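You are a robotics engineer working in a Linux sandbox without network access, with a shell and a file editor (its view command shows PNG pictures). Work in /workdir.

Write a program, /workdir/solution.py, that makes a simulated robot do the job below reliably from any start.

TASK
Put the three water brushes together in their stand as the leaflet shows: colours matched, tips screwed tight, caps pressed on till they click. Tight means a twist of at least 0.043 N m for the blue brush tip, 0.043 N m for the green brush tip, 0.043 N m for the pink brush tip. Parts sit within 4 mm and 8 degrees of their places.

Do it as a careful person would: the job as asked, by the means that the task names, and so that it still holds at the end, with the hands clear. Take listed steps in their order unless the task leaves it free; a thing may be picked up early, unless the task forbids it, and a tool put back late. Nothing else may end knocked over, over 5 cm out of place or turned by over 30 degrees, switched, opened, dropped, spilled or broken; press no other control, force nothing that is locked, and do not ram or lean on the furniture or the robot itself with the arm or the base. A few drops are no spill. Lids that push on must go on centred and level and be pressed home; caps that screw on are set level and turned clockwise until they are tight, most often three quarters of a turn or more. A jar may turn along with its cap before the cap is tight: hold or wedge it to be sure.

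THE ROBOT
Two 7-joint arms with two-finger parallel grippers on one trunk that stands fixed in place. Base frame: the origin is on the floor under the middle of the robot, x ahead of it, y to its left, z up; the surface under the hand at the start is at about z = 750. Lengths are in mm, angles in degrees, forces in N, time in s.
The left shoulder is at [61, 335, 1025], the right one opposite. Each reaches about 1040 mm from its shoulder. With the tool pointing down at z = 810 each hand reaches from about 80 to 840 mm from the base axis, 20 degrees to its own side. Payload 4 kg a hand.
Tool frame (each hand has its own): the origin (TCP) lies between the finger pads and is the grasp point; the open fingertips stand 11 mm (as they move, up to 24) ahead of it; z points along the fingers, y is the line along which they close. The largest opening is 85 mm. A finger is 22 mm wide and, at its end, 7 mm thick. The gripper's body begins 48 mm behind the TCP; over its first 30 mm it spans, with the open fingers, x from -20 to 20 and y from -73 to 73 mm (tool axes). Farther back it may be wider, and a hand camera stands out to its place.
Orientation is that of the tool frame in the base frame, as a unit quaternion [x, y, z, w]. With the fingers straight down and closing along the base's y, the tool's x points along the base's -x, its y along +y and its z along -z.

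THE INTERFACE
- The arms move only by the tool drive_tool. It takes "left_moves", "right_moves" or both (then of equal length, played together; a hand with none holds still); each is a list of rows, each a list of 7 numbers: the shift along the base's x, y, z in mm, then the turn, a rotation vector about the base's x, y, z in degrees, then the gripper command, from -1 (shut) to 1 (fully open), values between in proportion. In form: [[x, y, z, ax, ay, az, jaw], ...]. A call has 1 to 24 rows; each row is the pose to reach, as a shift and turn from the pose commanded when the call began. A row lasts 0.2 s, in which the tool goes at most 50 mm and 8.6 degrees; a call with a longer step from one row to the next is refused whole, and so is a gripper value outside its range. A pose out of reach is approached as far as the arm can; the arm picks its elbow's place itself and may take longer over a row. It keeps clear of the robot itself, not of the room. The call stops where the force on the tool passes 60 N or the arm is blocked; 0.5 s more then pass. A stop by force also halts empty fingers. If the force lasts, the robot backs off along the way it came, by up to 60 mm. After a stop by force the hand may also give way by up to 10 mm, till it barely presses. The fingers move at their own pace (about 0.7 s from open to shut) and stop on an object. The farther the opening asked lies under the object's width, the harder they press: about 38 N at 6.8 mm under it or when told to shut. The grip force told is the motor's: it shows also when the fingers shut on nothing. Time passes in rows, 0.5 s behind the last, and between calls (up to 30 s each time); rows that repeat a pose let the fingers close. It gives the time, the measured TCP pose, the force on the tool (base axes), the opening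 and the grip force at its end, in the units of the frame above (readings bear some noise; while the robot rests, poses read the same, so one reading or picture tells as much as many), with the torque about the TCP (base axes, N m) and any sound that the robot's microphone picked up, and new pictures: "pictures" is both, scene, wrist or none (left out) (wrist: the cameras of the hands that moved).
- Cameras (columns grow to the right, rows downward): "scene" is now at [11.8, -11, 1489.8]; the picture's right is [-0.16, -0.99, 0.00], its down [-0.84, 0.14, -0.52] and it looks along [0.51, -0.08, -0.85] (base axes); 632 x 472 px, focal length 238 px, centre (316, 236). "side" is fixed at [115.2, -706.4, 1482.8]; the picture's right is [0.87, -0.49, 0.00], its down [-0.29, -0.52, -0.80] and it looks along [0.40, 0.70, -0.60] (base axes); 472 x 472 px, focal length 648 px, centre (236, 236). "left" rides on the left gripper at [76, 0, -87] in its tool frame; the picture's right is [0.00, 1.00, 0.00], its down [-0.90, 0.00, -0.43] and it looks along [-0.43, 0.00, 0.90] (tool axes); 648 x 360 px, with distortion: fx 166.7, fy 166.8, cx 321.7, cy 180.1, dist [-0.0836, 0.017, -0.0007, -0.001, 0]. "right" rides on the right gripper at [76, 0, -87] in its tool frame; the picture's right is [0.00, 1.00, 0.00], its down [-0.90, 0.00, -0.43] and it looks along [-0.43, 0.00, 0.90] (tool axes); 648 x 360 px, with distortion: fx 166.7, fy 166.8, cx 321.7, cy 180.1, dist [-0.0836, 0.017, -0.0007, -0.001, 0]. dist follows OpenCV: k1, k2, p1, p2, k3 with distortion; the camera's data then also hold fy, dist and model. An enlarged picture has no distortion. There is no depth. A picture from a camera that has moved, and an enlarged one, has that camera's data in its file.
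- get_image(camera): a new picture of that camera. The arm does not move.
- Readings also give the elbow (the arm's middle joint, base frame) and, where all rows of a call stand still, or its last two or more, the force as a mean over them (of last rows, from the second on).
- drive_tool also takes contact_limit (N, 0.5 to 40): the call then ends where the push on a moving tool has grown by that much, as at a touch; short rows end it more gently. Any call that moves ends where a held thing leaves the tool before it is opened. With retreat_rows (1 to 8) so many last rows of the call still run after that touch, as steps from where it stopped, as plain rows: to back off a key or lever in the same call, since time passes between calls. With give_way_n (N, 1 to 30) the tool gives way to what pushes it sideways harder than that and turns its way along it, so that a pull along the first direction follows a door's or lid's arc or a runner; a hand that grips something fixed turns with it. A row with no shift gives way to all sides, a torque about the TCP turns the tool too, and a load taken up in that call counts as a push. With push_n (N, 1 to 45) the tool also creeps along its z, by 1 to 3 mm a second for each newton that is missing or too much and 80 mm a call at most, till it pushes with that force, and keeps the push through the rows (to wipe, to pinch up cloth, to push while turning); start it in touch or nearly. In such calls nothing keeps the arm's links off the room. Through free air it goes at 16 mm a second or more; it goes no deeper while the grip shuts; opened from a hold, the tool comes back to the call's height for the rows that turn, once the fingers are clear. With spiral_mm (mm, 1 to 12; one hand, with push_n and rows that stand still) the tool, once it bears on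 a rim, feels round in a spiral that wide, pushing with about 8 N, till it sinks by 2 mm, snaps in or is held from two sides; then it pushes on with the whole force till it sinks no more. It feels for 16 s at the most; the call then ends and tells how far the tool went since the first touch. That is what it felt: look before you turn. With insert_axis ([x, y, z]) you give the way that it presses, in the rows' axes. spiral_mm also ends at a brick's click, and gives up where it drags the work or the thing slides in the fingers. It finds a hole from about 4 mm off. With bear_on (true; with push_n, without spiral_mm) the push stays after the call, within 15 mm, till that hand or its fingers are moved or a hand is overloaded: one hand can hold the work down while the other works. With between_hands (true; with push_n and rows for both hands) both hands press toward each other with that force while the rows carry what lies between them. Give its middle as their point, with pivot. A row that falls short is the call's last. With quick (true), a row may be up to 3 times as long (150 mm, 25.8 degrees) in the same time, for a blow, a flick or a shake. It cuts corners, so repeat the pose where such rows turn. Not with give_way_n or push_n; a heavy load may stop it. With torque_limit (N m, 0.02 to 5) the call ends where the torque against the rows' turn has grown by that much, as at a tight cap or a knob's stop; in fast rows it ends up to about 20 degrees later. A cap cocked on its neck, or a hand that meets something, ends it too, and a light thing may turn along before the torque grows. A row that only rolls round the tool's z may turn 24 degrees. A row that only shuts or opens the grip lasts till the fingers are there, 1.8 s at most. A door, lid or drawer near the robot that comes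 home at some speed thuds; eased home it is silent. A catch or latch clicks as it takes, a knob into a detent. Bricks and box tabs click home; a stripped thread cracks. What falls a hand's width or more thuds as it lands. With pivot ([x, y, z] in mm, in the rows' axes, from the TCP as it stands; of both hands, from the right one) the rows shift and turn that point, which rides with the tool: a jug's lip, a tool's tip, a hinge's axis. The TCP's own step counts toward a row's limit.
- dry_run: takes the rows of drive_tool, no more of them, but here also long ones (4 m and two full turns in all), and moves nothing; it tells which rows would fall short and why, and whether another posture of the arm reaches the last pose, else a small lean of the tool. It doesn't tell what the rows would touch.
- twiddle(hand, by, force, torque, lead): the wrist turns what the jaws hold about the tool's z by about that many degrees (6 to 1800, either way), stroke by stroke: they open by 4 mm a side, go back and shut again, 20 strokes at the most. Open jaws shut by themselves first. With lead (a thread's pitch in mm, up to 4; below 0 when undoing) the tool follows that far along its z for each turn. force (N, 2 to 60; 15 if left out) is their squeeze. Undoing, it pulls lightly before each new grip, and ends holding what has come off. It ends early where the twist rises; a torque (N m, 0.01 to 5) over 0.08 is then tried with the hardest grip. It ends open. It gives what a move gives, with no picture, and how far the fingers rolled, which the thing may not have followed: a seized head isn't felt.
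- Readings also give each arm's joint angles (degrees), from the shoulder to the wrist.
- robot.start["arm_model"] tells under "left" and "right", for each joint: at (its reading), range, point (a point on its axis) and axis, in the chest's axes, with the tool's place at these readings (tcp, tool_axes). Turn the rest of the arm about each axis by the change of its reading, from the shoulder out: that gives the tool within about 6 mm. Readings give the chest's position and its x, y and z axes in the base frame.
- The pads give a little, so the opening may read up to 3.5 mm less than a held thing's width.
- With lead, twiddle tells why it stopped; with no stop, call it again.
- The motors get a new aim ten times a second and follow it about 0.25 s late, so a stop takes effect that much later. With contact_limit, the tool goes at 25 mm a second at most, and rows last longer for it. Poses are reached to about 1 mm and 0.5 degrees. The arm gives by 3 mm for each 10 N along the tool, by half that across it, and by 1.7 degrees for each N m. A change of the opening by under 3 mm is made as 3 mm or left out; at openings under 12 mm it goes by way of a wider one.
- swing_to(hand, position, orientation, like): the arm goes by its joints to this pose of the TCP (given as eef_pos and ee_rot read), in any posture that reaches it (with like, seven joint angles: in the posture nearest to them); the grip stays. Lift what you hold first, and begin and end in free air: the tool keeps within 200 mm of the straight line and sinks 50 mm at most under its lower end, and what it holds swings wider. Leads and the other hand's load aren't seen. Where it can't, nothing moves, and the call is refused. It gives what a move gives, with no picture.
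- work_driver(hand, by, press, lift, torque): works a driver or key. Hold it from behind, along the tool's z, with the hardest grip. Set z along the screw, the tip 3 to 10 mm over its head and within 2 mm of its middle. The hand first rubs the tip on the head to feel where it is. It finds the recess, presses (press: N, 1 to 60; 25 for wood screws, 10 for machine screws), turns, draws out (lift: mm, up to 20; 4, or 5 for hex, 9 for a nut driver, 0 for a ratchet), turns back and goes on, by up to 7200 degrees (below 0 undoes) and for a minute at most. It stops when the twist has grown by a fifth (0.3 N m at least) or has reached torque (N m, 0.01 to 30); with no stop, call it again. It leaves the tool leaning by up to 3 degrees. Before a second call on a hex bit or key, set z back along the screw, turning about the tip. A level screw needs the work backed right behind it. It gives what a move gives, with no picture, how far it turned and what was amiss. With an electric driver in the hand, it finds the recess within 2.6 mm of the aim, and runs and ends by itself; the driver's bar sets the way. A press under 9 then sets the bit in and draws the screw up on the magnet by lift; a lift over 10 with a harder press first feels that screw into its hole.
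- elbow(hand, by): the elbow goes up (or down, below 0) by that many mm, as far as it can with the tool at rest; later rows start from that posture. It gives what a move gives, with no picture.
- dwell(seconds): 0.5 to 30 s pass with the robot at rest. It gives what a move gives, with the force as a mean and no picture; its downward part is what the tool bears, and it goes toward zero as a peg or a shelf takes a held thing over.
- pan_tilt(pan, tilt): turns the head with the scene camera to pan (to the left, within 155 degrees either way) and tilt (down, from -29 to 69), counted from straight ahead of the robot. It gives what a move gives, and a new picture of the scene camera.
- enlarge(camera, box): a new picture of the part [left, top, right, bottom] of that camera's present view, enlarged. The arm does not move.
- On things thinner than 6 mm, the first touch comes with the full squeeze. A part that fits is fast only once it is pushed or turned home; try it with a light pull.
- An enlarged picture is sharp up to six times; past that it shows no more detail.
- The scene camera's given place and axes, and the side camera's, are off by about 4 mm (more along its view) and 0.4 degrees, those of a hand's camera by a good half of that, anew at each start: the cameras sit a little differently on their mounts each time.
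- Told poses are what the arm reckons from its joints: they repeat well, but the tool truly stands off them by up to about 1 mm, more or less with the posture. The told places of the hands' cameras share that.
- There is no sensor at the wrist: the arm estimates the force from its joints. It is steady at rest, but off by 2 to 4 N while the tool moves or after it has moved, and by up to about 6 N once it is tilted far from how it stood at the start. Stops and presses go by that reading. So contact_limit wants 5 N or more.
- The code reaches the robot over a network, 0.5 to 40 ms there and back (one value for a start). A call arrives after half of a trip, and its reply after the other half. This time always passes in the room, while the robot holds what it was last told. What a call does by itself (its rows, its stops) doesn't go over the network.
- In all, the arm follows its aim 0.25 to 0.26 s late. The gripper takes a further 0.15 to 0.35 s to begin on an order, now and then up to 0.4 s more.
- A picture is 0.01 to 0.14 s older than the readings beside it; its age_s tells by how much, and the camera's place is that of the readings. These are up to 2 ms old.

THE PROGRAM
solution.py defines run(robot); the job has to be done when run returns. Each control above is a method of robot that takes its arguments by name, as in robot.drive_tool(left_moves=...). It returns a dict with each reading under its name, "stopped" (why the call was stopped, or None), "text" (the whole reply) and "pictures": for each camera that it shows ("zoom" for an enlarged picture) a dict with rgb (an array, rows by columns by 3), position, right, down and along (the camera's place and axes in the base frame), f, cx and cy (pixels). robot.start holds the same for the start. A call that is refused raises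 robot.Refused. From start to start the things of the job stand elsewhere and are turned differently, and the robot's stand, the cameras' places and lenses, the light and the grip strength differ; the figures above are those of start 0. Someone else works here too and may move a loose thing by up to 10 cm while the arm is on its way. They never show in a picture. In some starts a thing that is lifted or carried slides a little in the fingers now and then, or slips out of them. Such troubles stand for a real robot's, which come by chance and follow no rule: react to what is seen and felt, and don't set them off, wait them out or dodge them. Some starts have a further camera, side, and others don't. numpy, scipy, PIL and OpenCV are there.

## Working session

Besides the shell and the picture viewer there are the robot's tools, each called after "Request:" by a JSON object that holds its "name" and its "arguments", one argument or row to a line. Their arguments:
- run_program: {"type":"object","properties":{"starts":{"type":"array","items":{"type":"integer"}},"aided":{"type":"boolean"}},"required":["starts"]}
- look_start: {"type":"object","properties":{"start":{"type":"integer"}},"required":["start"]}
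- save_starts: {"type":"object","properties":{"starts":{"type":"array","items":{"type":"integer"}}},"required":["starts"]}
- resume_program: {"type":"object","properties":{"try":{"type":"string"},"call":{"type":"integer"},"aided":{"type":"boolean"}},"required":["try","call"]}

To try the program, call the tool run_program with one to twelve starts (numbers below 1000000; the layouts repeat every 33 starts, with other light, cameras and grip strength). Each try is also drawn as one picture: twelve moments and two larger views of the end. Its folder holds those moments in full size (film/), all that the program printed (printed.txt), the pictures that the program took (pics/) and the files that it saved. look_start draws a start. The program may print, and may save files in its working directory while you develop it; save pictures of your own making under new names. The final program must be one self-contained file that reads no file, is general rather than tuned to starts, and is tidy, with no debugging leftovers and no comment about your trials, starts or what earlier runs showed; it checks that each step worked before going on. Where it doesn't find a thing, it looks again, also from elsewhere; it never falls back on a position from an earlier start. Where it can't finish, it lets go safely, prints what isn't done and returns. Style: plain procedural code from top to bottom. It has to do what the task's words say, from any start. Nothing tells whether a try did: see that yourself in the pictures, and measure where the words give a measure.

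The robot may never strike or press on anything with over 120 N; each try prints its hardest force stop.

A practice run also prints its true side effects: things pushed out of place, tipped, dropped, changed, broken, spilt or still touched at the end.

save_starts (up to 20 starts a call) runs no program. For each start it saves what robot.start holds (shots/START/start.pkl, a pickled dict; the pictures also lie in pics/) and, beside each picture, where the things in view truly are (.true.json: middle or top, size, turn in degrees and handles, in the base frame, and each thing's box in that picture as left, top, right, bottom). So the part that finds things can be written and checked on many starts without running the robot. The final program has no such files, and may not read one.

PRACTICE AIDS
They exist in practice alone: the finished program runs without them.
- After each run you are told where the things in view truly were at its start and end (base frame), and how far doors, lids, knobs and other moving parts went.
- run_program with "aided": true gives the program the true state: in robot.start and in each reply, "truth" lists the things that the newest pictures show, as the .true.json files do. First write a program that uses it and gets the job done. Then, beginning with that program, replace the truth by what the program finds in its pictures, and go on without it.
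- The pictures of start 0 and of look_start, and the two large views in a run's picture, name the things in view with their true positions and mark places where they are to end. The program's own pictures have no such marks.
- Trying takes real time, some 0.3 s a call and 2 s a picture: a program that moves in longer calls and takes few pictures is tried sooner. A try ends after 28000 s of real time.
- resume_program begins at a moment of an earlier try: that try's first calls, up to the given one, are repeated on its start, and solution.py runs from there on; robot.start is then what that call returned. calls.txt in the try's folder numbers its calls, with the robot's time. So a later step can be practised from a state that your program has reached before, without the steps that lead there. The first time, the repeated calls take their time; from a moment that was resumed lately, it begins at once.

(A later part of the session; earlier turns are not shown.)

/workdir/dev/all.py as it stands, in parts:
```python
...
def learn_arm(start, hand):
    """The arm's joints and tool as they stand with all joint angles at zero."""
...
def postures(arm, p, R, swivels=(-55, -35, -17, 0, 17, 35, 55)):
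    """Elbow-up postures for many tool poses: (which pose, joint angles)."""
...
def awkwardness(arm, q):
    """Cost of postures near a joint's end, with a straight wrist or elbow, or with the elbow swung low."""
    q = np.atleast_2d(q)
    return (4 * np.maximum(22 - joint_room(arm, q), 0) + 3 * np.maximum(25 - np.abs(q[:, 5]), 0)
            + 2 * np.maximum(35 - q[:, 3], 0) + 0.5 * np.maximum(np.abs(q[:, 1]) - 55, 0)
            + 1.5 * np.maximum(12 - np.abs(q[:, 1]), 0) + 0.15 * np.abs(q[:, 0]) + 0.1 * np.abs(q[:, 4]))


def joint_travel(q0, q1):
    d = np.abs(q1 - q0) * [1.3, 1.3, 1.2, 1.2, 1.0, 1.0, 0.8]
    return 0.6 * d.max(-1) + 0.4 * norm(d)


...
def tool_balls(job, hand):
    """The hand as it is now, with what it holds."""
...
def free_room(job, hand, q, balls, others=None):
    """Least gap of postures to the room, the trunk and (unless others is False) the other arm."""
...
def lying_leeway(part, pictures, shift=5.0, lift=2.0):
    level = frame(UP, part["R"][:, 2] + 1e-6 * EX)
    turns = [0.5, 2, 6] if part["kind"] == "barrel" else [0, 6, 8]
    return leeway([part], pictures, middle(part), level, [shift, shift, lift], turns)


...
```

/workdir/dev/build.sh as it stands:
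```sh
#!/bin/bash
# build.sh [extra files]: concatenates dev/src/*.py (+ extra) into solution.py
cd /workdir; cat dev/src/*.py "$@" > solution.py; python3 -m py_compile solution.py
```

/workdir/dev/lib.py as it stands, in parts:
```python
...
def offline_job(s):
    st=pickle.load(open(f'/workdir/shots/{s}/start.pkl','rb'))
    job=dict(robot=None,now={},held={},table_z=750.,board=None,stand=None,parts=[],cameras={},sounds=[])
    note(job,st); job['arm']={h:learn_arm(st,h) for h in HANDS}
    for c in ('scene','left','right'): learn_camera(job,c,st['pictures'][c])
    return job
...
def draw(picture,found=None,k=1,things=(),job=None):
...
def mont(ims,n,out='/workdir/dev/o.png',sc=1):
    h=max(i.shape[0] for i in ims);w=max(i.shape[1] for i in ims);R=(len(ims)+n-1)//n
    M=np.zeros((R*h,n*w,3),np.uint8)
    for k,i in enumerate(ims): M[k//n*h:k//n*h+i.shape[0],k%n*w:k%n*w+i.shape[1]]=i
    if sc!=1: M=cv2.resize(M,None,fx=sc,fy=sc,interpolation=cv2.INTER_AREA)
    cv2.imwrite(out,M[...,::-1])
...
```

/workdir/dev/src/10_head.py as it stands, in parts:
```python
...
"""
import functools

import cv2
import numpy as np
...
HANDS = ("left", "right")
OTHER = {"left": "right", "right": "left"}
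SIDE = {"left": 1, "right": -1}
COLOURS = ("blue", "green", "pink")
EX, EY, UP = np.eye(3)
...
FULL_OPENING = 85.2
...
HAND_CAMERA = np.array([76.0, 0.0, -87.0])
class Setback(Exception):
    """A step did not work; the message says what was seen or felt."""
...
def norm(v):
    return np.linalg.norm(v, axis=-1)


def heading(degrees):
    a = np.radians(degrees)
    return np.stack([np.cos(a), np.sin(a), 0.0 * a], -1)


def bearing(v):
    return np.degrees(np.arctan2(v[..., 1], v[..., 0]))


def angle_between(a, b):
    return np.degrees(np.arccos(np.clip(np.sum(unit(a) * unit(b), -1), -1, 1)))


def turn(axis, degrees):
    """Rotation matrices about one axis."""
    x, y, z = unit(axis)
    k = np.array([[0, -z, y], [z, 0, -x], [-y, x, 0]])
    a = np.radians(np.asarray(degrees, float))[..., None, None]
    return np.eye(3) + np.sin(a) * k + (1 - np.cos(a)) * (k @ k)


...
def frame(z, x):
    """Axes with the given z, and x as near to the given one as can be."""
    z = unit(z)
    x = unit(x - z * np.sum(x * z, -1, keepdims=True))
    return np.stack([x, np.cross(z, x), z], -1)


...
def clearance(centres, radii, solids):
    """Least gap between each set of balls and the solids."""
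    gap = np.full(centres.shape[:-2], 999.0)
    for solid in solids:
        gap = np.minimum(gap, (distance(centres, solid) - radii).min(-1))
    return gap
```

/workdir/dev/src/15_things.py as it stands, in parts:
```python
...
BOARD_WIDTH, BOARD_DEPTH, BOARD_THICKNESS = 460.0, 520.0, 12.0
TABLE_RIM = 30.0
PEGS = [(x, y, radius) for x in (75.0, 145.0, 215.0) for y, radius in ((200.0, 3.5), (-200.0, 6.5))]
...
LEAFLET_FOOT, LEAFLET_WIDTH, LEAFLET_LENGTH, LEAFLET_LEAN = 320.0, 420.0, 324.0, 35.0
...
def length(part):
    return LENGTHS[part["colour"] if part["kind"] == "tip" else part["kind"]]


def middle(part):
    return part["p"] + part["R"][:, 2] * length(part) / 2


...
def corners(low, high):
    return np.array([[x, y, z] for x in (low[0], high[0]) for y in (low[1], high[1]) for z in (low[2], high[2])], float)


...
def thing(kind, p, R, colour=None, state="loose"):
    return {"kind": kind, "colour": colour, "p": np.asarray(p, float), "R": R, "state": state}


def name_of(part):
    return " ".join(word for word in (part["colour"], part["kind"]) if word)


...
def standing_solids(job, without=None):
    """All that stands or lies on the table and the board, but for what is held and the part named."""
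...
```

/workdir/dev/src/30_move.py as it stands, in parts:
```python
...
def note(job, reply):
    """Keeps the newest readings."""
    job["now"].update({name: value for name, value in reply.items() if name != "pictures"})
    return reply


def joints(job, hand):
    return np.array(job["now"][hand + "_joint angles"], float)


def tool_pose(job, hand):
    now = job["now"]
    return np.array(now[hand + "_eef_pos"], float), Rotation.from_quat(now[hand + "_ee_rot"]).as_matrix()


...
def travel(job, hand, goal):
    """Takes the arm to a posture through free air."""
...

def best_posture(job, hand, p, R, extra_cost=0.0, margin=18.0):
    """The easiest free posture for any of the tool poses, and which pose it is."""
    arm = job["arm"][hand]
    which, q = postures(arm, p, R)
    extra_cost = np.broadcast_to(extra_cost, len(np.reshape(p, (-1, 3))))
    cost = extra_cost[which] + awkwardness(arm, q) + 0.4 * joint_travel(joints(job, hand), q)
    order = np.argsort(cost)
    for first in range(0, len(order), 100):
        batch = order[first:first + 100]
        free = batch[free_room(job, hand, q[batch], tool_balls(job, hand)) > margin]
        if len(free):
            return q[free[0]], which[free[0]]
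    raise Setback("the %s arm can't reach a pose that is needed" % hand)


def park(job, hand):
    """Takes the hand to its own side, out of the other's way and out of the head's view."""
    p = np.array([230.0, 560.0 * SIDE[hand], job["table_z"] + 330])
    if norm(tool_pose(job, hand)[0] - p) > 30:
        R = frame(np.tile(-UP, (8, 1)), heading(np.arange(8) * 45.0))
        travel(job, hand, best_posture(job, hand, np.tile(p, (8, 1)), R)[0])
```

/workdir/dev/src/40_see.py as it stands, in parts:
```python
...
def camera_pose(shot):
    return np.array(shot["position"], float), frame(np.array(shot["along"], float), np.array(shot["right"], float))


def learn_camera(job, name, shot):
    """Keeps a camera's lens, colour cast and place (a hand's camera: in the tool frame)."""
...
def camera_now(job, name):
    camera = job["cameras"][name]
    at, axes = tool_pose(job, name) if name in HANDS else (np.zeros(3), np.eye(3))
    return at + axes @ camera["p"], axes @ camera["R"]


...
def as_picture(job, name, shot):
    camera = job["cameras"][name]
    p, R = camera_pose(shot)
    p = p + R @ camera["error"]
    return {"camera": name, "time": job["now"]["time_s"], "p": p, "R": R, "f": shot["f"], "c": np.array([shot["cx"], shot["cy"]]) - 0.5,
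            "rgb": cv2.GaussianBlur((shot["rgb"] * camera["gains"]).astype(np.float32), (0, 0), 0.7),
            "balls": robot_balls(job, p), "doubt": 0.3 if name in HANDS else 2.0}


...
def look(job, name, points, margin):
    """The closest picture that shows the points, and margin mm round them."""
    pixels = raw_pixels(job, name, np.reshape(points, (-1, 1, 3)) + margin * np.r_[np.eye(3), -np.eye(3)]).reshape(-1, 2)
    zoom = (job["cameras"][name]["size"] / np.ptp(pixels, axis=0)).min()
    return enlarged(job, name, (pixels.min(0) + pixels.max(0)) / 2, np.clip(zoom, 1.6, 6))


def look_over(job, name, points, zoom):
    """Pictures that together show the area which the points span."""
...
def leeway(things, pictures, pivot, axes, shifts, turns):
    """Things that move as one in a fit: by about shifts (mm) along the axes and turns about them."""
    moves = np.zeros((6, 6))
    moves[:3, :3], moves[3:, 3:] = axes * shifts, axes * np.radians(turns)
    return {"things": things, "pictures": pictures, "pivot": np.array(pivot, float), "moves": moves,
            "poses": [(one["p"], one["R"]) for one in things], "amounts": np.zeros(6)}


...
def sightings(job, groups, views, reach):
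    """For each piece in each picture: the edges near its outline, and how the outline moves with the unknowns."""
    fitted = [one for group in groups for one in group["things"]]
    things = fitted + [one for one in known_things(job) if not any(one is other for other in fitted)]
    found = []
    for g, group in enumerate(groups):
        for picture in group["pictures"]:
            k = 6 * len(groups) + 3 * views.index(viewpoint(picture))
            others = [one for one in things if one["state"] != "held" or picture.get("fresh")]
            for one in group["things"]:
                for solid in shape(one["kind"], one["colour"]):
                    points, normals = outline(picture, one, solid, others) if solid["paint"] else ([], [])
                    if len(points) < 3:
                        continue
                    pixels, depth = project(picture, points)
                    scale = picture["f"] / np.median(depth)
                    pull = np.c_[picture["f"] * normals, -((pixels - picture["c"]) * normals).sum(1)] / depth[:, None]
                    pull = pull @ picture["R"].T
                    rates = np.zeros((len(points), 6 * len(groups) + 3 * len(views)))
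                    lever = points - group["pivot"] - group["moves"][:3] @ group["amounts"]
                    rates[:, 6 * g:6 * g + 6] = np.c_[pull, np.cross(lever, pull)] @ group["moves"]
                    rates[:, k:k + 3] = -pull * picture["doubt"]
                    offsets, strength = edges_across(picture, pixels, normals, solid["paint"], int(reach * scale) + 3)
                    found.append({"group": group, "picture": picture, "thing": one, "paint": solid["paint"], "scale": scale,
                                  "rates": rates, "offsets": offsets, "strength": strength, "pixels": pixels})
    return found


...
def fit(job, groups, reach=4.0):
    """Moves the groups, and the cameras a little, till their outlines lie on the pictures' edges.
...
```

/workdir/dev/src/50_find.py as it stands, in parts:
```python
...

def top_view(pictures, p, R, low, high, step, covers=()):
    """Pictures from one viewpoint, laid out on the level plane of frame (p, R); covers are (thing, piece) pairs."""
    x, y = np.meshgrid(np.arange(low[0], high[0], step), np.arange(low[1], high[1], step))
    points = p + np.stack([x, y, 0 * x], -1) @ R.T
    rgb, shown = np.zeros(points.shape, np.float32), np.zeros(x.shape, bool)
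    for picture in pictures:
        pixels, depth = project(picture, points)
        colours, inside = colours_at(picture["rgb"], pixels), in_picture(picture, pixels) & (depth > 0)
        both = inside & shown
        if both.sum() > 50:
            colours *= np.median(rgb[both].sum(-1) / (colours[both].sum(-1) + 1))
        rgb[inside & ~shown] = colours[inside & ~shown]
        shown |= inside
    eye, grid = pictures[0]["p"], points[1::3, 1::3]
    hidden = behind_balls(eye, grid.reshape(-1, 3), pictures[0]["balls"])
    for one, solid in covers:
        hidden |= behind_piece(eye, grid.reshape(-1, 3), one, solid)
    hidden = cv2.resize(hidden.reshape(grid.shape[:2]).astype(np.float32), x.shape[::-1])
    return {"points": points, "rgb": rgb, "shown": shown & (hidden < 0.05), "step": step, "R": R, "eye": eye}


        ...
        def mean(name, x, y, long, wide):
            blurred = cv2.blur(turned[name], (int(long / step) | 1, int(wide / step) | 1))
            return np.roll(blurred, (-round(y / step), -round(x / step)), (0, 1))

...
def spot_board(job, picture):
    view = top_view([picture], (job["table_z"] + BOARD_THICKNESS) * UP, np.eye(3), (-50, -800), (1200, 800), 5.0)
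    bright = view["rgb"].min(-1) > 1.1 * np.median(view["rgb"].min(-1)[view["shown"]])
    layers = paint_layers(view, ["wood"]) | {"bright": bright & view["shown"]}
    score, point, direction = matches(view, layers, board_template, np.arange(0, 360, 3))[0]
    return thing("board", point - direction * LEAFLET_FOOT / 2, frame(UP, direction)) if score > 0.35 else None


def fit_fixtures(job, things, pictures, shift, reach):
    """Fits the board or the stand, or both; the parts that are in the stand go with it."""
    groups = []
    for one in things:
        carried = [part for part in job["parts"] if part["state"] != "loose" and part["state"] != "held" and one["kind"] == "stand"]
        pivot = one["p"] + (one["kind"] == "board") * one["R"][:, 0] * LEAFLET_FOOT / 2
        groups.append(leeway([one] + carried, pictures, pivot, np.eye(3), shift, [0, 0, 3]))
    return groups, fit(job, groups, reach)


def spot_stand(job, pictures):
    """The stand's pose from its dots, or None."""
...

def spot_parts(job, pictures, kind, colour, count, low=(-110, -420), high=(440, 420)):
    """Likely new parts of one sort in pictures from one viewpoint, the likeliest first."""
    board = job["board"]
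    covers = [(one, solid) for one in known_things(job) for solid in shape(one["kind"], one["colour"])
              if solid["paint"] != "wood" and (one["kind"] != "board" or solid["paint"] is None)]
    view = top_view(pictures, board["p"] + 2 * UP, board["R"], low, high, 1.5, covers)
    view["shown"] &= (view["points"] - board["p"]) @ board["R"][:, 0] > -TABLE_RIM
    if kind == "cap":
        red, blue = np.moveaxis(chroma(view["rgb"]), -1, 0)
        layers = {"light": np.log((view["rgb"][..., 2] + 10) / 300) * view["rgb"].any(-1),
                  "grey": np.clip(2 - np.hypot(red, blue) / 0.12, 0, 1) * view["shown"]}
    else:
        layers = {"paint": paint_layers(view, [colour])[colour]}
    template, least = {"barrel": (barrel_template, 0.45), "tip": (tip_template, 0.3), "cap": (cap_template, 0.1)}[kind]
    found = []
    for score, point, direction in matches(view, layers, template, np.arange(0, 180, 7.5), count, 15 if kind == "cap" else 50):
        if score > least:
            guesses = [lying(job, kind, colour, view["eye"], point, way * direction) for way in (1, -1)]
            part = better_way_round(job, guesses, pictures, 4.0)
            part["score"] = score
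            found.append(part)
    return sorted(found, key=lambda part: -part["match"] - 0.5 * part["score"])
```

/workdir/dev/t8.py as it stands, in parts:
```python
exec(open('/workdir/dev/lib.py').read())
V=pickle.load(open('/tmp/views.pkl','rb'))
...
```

View /workdir/dev/o.png

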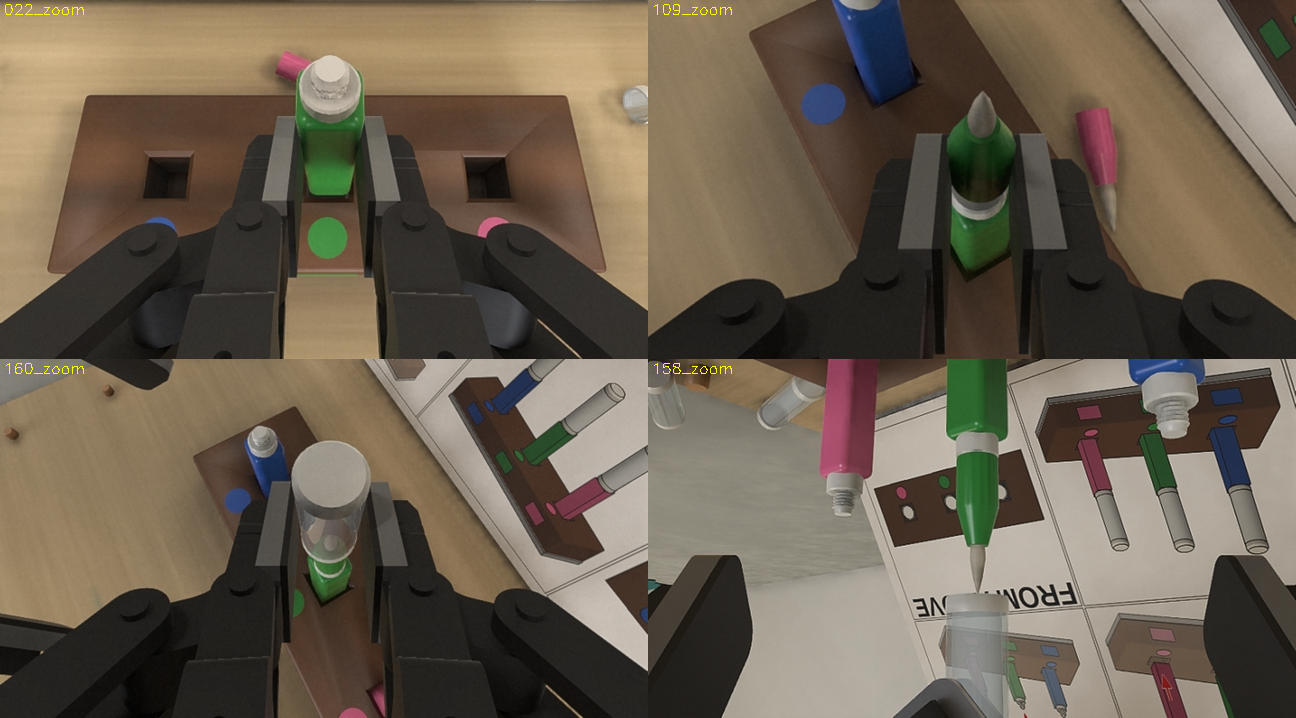

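```bash
cd /workdir && python3 - <<'E'
s=open('dev/src/40_see.py').read()
s=s.replace('''    p = p + R @ camera["error"]
    return {"camera": name, "time": job["now"]["time_s"], "p": p, "R": R, "f": shot["f"], "c": np.array([shot["cx"], shot["cy"]]) - 0.5,
''','''    p = p + camera_now(job, name)[1] @ camera["error"]
    return {"camera": name, "time": job["now"]["time_s"], "p": p, "R": R,
            "f": shot["f"], "c": np.array([shot["cx"], shot["cy"]]) - 0.5,
''')
s=s.replace('''            others = [one for one in things if one["state"] != "held" or picture.get("fresh")]''','''            others = [one for one in things if one["state"] != "held" or picture["time"] == job["now"]["time_s"]]''')
open('dev/src/40_see.py','w').write(s)

s=open('dev/src/30_move.py').read()
s=s.replace('''    job["now"].update({name: value for name, value in reply.items() if name != "pictures"})
    return reply
''','''    job["now"].update({name: value for name, value in reply.items() if name != "pictures"})
    if reply.get("heard"):
        job["heard"] += " %s" % reply["heard"]
    for hand, part in job["held"].items():
        p, R = tool_pose(job, hand)
        part["p"], part["R"] = p + R @ part["grip_p"], R @ part["grip_R"]
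    return reply
''')
a=s.index('def best_posture'); 
s=s[:a]+'''def best_posture(job, hand, p, R, extra_cost=0.0, margin=18.0):
    """The easiest free posture for any of the tool poses."""
    arm, p, R = job["arm"][hand], np.reshape(p, (-1, 3)), np.reshape(R, (-1, 3, 3))
    extra_cost, best, least = np.broadcast_to(extra_cost, len(p)), None, np.inf
    for poses in np.array_split(np.argsort(extra_cost), -(-len(p) // 40)):
        if extra_cost[poses[0]] > least - 50:
            break
        which, q = postures(arm, p[poses], R[poses])
        cost = extra_cost[poses][which] + awkwardness(arm, q) + 0.4 * joint_travel(joints(job, hand), q)
        for batch in np.array_split(np.argsort(cost), len(q) // 60 + 1):
            batch = batch[cost[batch] < least]
            free = batch[free_room(job, hand, q[batch], tool_balls(job, hand)) > margin] if len(batch) else []
            if len(free):
                best, least = q[free[0]], cost[free[0]]
    if best is None:
        raise Setback("the %s arm can't reach a pose that is needed" % hand)
    return best


def park(job, hand):
    """Takes the hand to its own side, out of the other's way and out of the head's view."""
    if hand not in job["parked"]:
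        p = np.tile([230.0, 560.0 * SIDE[hand], job["table_z"] + 330], (8, 1))
        job["parked"][hand] = best_posture(job, hand, p, frame(np.tile(-UP, (8, 1)), heading(np.arange(8) * 45.0)))
    if joint_travel(joints(job, hand), job["parked"][hand]) > 8:
        travel(job, hand, job["parked"][hand])
'''
open('dev/src/30_move.py','w').write(s)

s=open('dev/src/10_head.py').read()
s=s.replace("import functools\n","import functools\nimport itertools\n")
s=s.replace('''def angle_between(''','''def combinations(*choices):
    """One array for each list of choices; together they hold every combination."""
    return np.array(list(itertools.product(*choices)), float).T


def angle_between(''')
open('dev/src/10_head.py','w').write(s)

s=open('dev/src/50_find.py').read()
s=s.replace('''        carried = [part for part in job["parts"] if part["state"] != "loose" and part["state"] != "held" and one["kind"] == "stand"]
''','''        carried = in_stand(job) if one["kind"] == "stand" else []
''')
s=s.replace('''    return groups, fit(job, groups, reach)
''','''    fit(job, groups, reach)
    return min(group["match"] for group in groups)
''')
s=s.replace('''def spot_parts(job, pictures, kind, colour, count, low=(-110, -420), high=(440, 420)):
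    """Likely new parts of one sort in pictures from one viewpoint, the likeliest first."""
    board = job["board"]
''','''def overlaps(job, part):
    """Whether a part would lie in a thing that is known."""
    line = part["p"] + np.linspace(4, length(part) - 4, 12)[:, None] * part["R"][:, 2]
    return clearance(line, 0, standing_solids(job)) < -1


def spot_parts(job, pictures, kind, colour, count, area):
    """Likely new parts of one sort within an area, in pictures from one viewpoint; the likeliest first."""
    board = job["board"]
    area = ((area - board["p"]) @ board["R"])[:, :2]
''')
s=s.replace('''board["R"], low, high, 1.5, covers)''','''board["R"], area.min(0) - 30, area.max(0) + 30, 1.5, covers)''')
s=s.replace('''            found.append(part)
''','''            if part["match"] > LEAST_MATCH[kind]:
                found.append(part)
''')
s=s.replace('''def top_view(''','''LEAST_MATCH = {"barrel": 0.45, "tip": 0.4, "cap": 0.52}


def top_view(''',1)
open('dev/src/50_find.py','w').write(s)

s=open('dev/src/15_things.py').read()
s=s.replace('''def name_of(part):''','''def in_stand(job):
    return [part for part in job["parts"] if part["state"] not in ("loose", "held")]


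def name_of(part):''')
s=s.replace("TABLE_RIM = 30.0","TABLE_HEIGHT, TABLE_RIM = 750.0, 30.0")
open('dev/src/15_things.py','w').write(s)
s=open('dev/lib.py').read()
s=s.replace("sounds=[])","heard='',parked={})")
open('dev/lib.py','w').write(s)
E
cat > dev/src/60_survey.py <<'E'


# ---------------------------------------------------------------- looking about

def begin(robot):
    job = {"robot": robot, "now": {}, "heard": "", "held": {}, "parked": {}, "cameras": {},
           "table_z": TABLE_HEIGHT, "board": None, "stand": None, "parts": []}
    note(job, robot.start)
    job["arm"] = {hand: learn_arm(robot.start, hand) for hand in HANDS}
    job["aim"] = {hand: tool_pose(job, hand) for hand in HANDS}
    job["jaw"] = {hand: 1.0 for hand in HANDS}
    for name in HANDS + ("scene",):
        learn_camera(job, name, robot.start["pictures"][name])
    return job


def trusted(pictures, doubt=0.01):
    """The pictures, with another doubt (mm) about their camera's place."""
    return [picture | {"doubt": doubt} for picture in pictures]


def calibrate(job, hand):
    """Learns how far a hand's camera stands off its told place, from where it sees the open pads."""
    p, R = tool_pose(job, hand)
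    pictures = trusted([look(job, hand, p + side * (FULL_OPENING / 2 + 3) * R[:, 1], 24) for side in (1, -1)])
    pads = thing("pads", p, R)
    group = leeway([pads], pictures, p, R, [3, 3, 3], [0.2, 0.2, 0.2])
    fit(job, [group], 6)
    if group["match"] > 0.55:
        job["cameras"][hand]["error"] += (p - pads["p"]) @ camera_now(job, hand)[1]
    return group["match"] > 0.55


def turn_head(job, point):
    camera = job["cameras"]["scene"]
    ray = point - camera["p"]
    reply = note(job, job["robot"].pan_tilt(pan=float(bearing(ray)), tilt=float(min(angle_between(ray, UP) - 90, 68))))
    camera["p"], camera["R"] = camera_pose(reply["pictures"]["scene"])
    return as_picture(job, "scene", reply["pictures"]["scene"])


def on_board(job, x, y):
    return job["board"]["p"] + job["board"]["R"] @ [x, y, 0]


def work_area(job):
    return np.array([on_board(job, x, y) for x in (-TABLE_RIM, 450) for y in (-420, 420)])


def around(job, point, half):
    return point + corners([-half, -half, 0], [half, half, 0]) @ job["board"]["R"].T


def nearer_first(job, point):
    """The hands, in the order of their fitness for work at a point."""
    out = {hand: joint_travel(joints(job, hand), job["parked"][hand]) > 8 for hand in HANDS}
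    return sorted(HANDS, key=lambda hand: norm(point - job["arm"][hand]["points"][1]) - 80 * out[hand])


def bring_camera(job, point, far, part=None):
    """Takes a hand's camera to where it looks down on a point from about far mm; returns that hand."""
    lean, way, spin, pitch, more = combinations((0, 15, 30), range(0, 360, 60), range(0, 360, 45), (0, 18), (0, 45, 100))
    rays = np.sin(np.radians(lean))[:, None] * heading(way) - np.cos(np.radians(lean))[:, None] * UP
    R = frame(rays, heading(spin)) @ turn(EY, pitch)
    p = point - (far + more)[:, None] * rays - R @ HAND_CAMERA
    sight = clearance(point - np.arange(40, 160, 20)[:, None] * rays[:, None], 0, standing_solids(job, part))
    cost = 1.2 * lean + 0.6 * more + 4 * np.maximum(20 - sight, 0)
    keep = (lean > 0) | (way == 0)
    for hand in nearer_first(job, point):
        try:
            park(job, OTHER[hand])
            travel(job, hand, best_posture(job, hand, p[keep], R[keep], cost[keep]))
            return hand
        except Setback:
            continue
    raise Setback("no hand's camera can be brought over a place")


def find_board(job):
    for pan in (0, 45, -45, 90, -90):
        job["board"] = spot_board(job, turn_head(job, 480 * heading(pan) + job["table_z"] * UP))
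        if job["board"] is not None:
            turn_head(job, work_area(job).mean(0))
            pictures = look_over(job, "scene", work_area(job), 4.5)
            if fit_fixtures(job, [job["board"]], trusted(pictures), [10, 10, 0.01], 12) > 0.25:
                return pictures
    raise Setback("the board was not found")


def find_stand(job, pictures):
    """Finds the stand anew, wherever it is now; what is in it has gone along."""
    pose, stand = spot_stand(job, pictures), job["stand"]
    if pose is None:
        return False
    if stand is None:
        stand = job["stand"] = thing("stand", *pose)
    R = pose[1] @ stand["R"].T
    for one in in_stand(job) + [stand]:
        one["p"], one["R"] = pose[0] + R @ (one["p"] - stand["p"]), R @ one["R"]
    return fit_fixtures(job, [stand], trusted(pictures), [5, 5, 0.01], 4) > 0.3


def missing(job):
    """Kind and colour of each part whose place isn't known."""
    wanted = [(kind, colour) for kind in ("barrel", "tip") for colour in COLOURS] + 3 * [("cap", None)]
    for part in job["parts"]:
        wanted.remove((part["kind"], part["colour"]))
    return wanted


def add_parts(job, pictures, area):
    for kind, colour in dict.fromkeys(missing(job)):
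        for part in spot_parts(job, pictures, kind, colour, 8 if kind == "cap" else 2, area):
            if (kind, colour) in missing(job) and not overlaps(job, part):
                job["parts"].append(part)


def first_survey(job):
    """Finds the board and the stand, learns where the head's camera truly is, and spots the parts."""
    for hand in HANDS:
        done = calibrate(job, hand)
        park(job, hand)
        if not done:
            calibrate(job, hand)
    far = find_board(job)
    find_stand(job, far)
    hand = bring_camera(job, on_board(job, 200, 0), 300)
    near = look_over(job, hand, np.array([on_board(job, x, y) for x in (-20, LEAFLET_FOOT) for y in (-260, 260)]), 2.6)
    fit_fixtures(job, [job["board"]], trusted(near), [10, 10, 4], 14)
    if not find_stand(job, near):
        raise Setback("the stand was not found")
    fit_fixtures(job, [job["board"], job["stand"]], trusted(near), [2, 2, 1], 2)
    job["table_z"] = job["board"]["p"][2] - BOARD_THICKNESS
    doubted = trusted(far, 8.0)
    fit_fixtures(job, [job["board"], job["stand"]], doubted, [0.01, 0.01, 0.01], 14)
    job["cameras"]["scene"]["error"] += doubted[0]["shift"] @ job["cameras"]["scene"]["R"]
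    add_parts(job, [picture | {"p": picture["p"] + doubted[0]["shift"]} for picture in far], work_area(job))
    add_parts(job, near, work_area(job))
E
cat > dev/exp9.py <<'E'

import pickle,time
np.set_printoptions(precision=1, suppress=True, linewidth=200)
def slim(p): return p|{'rgb':np.clip(p['rgb'],0,255).astype('f2')}
def run(robot):
    t0=time.process_time(); job=begin(robot); first_survey(job)
    T={t['name']:t for t in robot.start['truth']}
    T.update({t['name']:t for t in job['now'].get('truth',[])})
    st=T['water brush stand']
    print('cpu %.0f t %.0f'%(time.process_time()-t0,job['now']['time_s']),'missing',missing(job),'board z %.1f'%job['board']['p'][2],'stand',job['stand']['p']-st['centre']-18*UP,[c['error'] for c in job['cameras'].values()])
    views=[]
    for k,part in enumerate(job['parts']):
        if part['kind']=='barrel' and part['colour']!='green': continue
        try:
            hand=bring_camera(job,middle(part),150,part)
            views.append((k,slim(look(job,hand,middle(part),60 if part['kind']=='barrel' else 45))))
            if k%2: continue
            p,R=job['aim'][hand]; Q=turn(R[:,1],-25); Q=Q if (Q@R)[2,0]<0 else Q
            hand=bring_camera(job,middle(part)+R[:,1]*[70,70,0],150,part)
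            views.append((k,slim(look(job,hand,middle(part),60 if part['kind']=='barrel' else 45))))
        except Setback as e: print(e)
    truth=robot.get_image(camera='scene')['truth']
    pickle.dump(({k:v for k,v in job.items() if k!='robot'},views,T,truth),open('job.pkl','wb'))
    print('cpu %.0f t %.0f'%(time.process_time()-t0,job['now']['time_s']))
E
dev/build.sh dev/exp9.py
```

```text
(no output)
```

Request:
{"name": "run_program", "arguments": {
  "starts": [0,11],
  "aided": true
}}

```text
start 0: the program ran to its end; ended at 54 s after 49 calls; force stops 0; side effects: none; picture: runs/018_start0/film.png
truly, at the start (base frame, mm): water brush stand middle [520.0, 0.0, 780.0], turned -90.0 degrees; blue brush barrel middle [395.0, -5.0, 770.0], turned 89.0 degrees; green brush barrel middle [445.0, -5.0, 770.0], turned 89.0 degrees; pink brush barrel middle [345.0, -5.0, 770.0], turned 89.0 degrees; blue brush tip middle [574.0, 183.0, 769.0], turned 48.0 degrees; water brush cap middle [516.0, -233.0, 771.0], turned -147.0 degrees; green brush tip middle [431.0, 80.0, 767.0], turned -176.0 degrees; water brush cap middle [567.0, -182.0, 771.0], turned 13.0 degrees; pink brush tip middle [576.0, 3.0, 767.0], turned -56.0 degrees; water brush cap middle [390.0, -152.0, 771.0], turned 24.0 degrees; water brush drawing board middle [565.0, 0.0, 762.0], turned -90.0 degrees; leaflet middle [722.0, 0.0, 895.0], turned -90.0 degrees
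truly, at the end (base frame, mm): water brush stand middle [520.0, 0.0, 780.0], turned -90.0 degrees; blue brush barrel middle [395.0, -5.0, 770.0], turned 89.0 degrees; green brush barrel middle [445.0, -5.0, 770.0], turned 89.0 degrees; pink brush barrel middle [345.0, -5.0, 770.0], turned 89.0 degrees; blue brush tip middle [574.0, 183.0, 769.0], turned 48.0 degrees; water brush cap middle [516.0, -233.0, 771.0], turned -147.0 degrees; green brush tip middle [431.0, 80.0, 767.0], turned -176.0 degrees; water brush cap middle [567.0, -182.0, 771.0], turned 13.0 degrees; pink brush tip middle [576.0, 3.0, 767.0], turned -56.0 degrees; water brush cap middle [390.0, -152.0, 771.0], turned 24.0 degrees; water brush drawing board middle [565.0, 0.0, 762.0], turned -90.0 degrees; leaflet middle [722.0, 0.0, 895.0], turned -90.0 degrees
cpu 10 t 16 missing [] board z 761.8 stand [-0.5  0.2 -1.4] [array([-0. , -0.8,  3.2]), array([-1.6,  0.5, -1.1]), array([ 5.8,  1.1, -1.7])]
cpu 11 t 54

start 11: the program ran to its end; ended at 60 s after 50 calls; force stops 0; side effects: none; picture: runs/018_start11/film.png
truly, at the start (base frame, mm): water brush stand middle [704.0, 50.0, 780.0], turned -50.0 degrees; blue brush barrel middle [601.0, -42.0, 770.0], turned 135.0 degrees; green brush barrel middle [636.0, -7.0, 770.0], turned 135.0 degrees; pink brush barrel middle [565.0, -77.0, 770.0], turned 135.0 degrees; blue brush tip middle [745.0, 105.0, 769.0], turned -36.0 degrees; water brush cap middle [828.0, -41.0, 771.0], turned -27.0 degrees; green brush tip middle [373.0, 36.0, 755.0], turned -114.0 degrees; water brush cap middle [713.0, -59.0, 771.0], turned 178.0 degrees; pink brush tip middle [434.0, 17.0, 768.0], turned 131.0 degrees; water brush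 cap middle [517.0, 35.0, 771.0], turned -149.0 degrees; water brush drawing board middle [718.0, 81.0, 762.0], turned -45.0 degrees
truly, at the end (base frame, mm): water brush stand middle [704.0, 50.0, 780.0], turned -50.0 degrees; blue brush barrel middle [601.0, -42.0, 770.0], turned 135.0 degrees; green brush barrel middle [636.0, -7.0, 770.0], turned 135.0 degrees; pink brush barrel middle [565.0, -77.0, 770.0], turned 135.0 degrees; blue brush tip middle [745.0, 105.0, 769.0], turned -36.0 degrees; water brush cap middle [828.0, -41.0, 771.0], turned -27.0 degrees; green brush tip middle [373.0, 36.0, 755.0], turned -114.0 degrees; water brush cap middle [713.0, -59.0, 771.0], turned 178.0 degrees; pink brush tip middle [434.0, 17.0, 768.0], turned 131.0 degrees; water brush cap middle [517.0, 35.0, 771.0], turned -149.0 degrees; water brush drawing board middle [718.0, 81.0, 762.0], turned -45.0 degrees; leaflet middle [829.0, 192.0, 895.0], turned -45.0 degrees
cpu 11 t 19 missing [] board z 761.0 stand [-1.2  0.9 -1.3] [array([-2.2, -1.7, -1.9]), array([-1.7, -1.6, -0.9]), array([0.9, 0.1, 1.1])]
cpu 11 t 60
```

```bash
cd /workdir && cat >> dev/lib.py <<'E'
def loadjob(s,pat='runs/*_start%d/job.pkl'):
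    job,views,T,truth=pickle.load(open(sorted(glob.glob(pat%s))[-1],'rb'))
    views=[(k,p|{'rgb':p['rgb'].astype('f4')}) for k,p in views]
    job['robot']=None
    return job,views,truth
def true_of(part,truth):
    c=[t for t in truth if part['kind'] in t['name'] and (part['colour'] or '') in t['name']]
    return min(c,key=lambda t:norm(middle(part)-t['centre'])) if c else None
E
cat > dev/t9.py <<'E'
exec(open('/workdir/dev/lib.py').read())
ims=[]
for s in map(int,sys.argv[1:]):
    job,views,truth=loadjob(s)
    for k,part in enumerate(job['parts']):
        pics=[p for j,p in views if j==k]
        if not pics: continue
        g=lying_leeway(part,pics); f=fit(job,[g],4)
        t=true_of(part,truth)
        print(s,name_of(part),len(pics),round(g['match'],2),middle(part)-t['centre'] if t else None,round(float(np.degrees(np.arcsin(part['R'][2,2]))),1))
        ims+=[draw(p,f)[:,120:-120] for p in pics]
mont(ims,4)
E
python3 dev/t9.py 0
```

```text
0 green barrel 1 0.86 [-0.06  0.1  -0.29] -3.1
0 blue tip 1 0.66 [-0.6  -0.27 -0.68] -1.9
0 green tip 2 0.81 [-0.81  1.28  1.31] -12.1
0 cap 1 0.66 [ 0.75  0.03 -0.21] -2.3
0 cap 2 0.79 [ 0.29 -1.14 -0.01] 1.0
0 cap 1 0.62 [ 4.21 -5.57 -4.17] -0.3
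0 pink tip 2 0.63 [ 0.57 -2.18  3.09] -3.6
```

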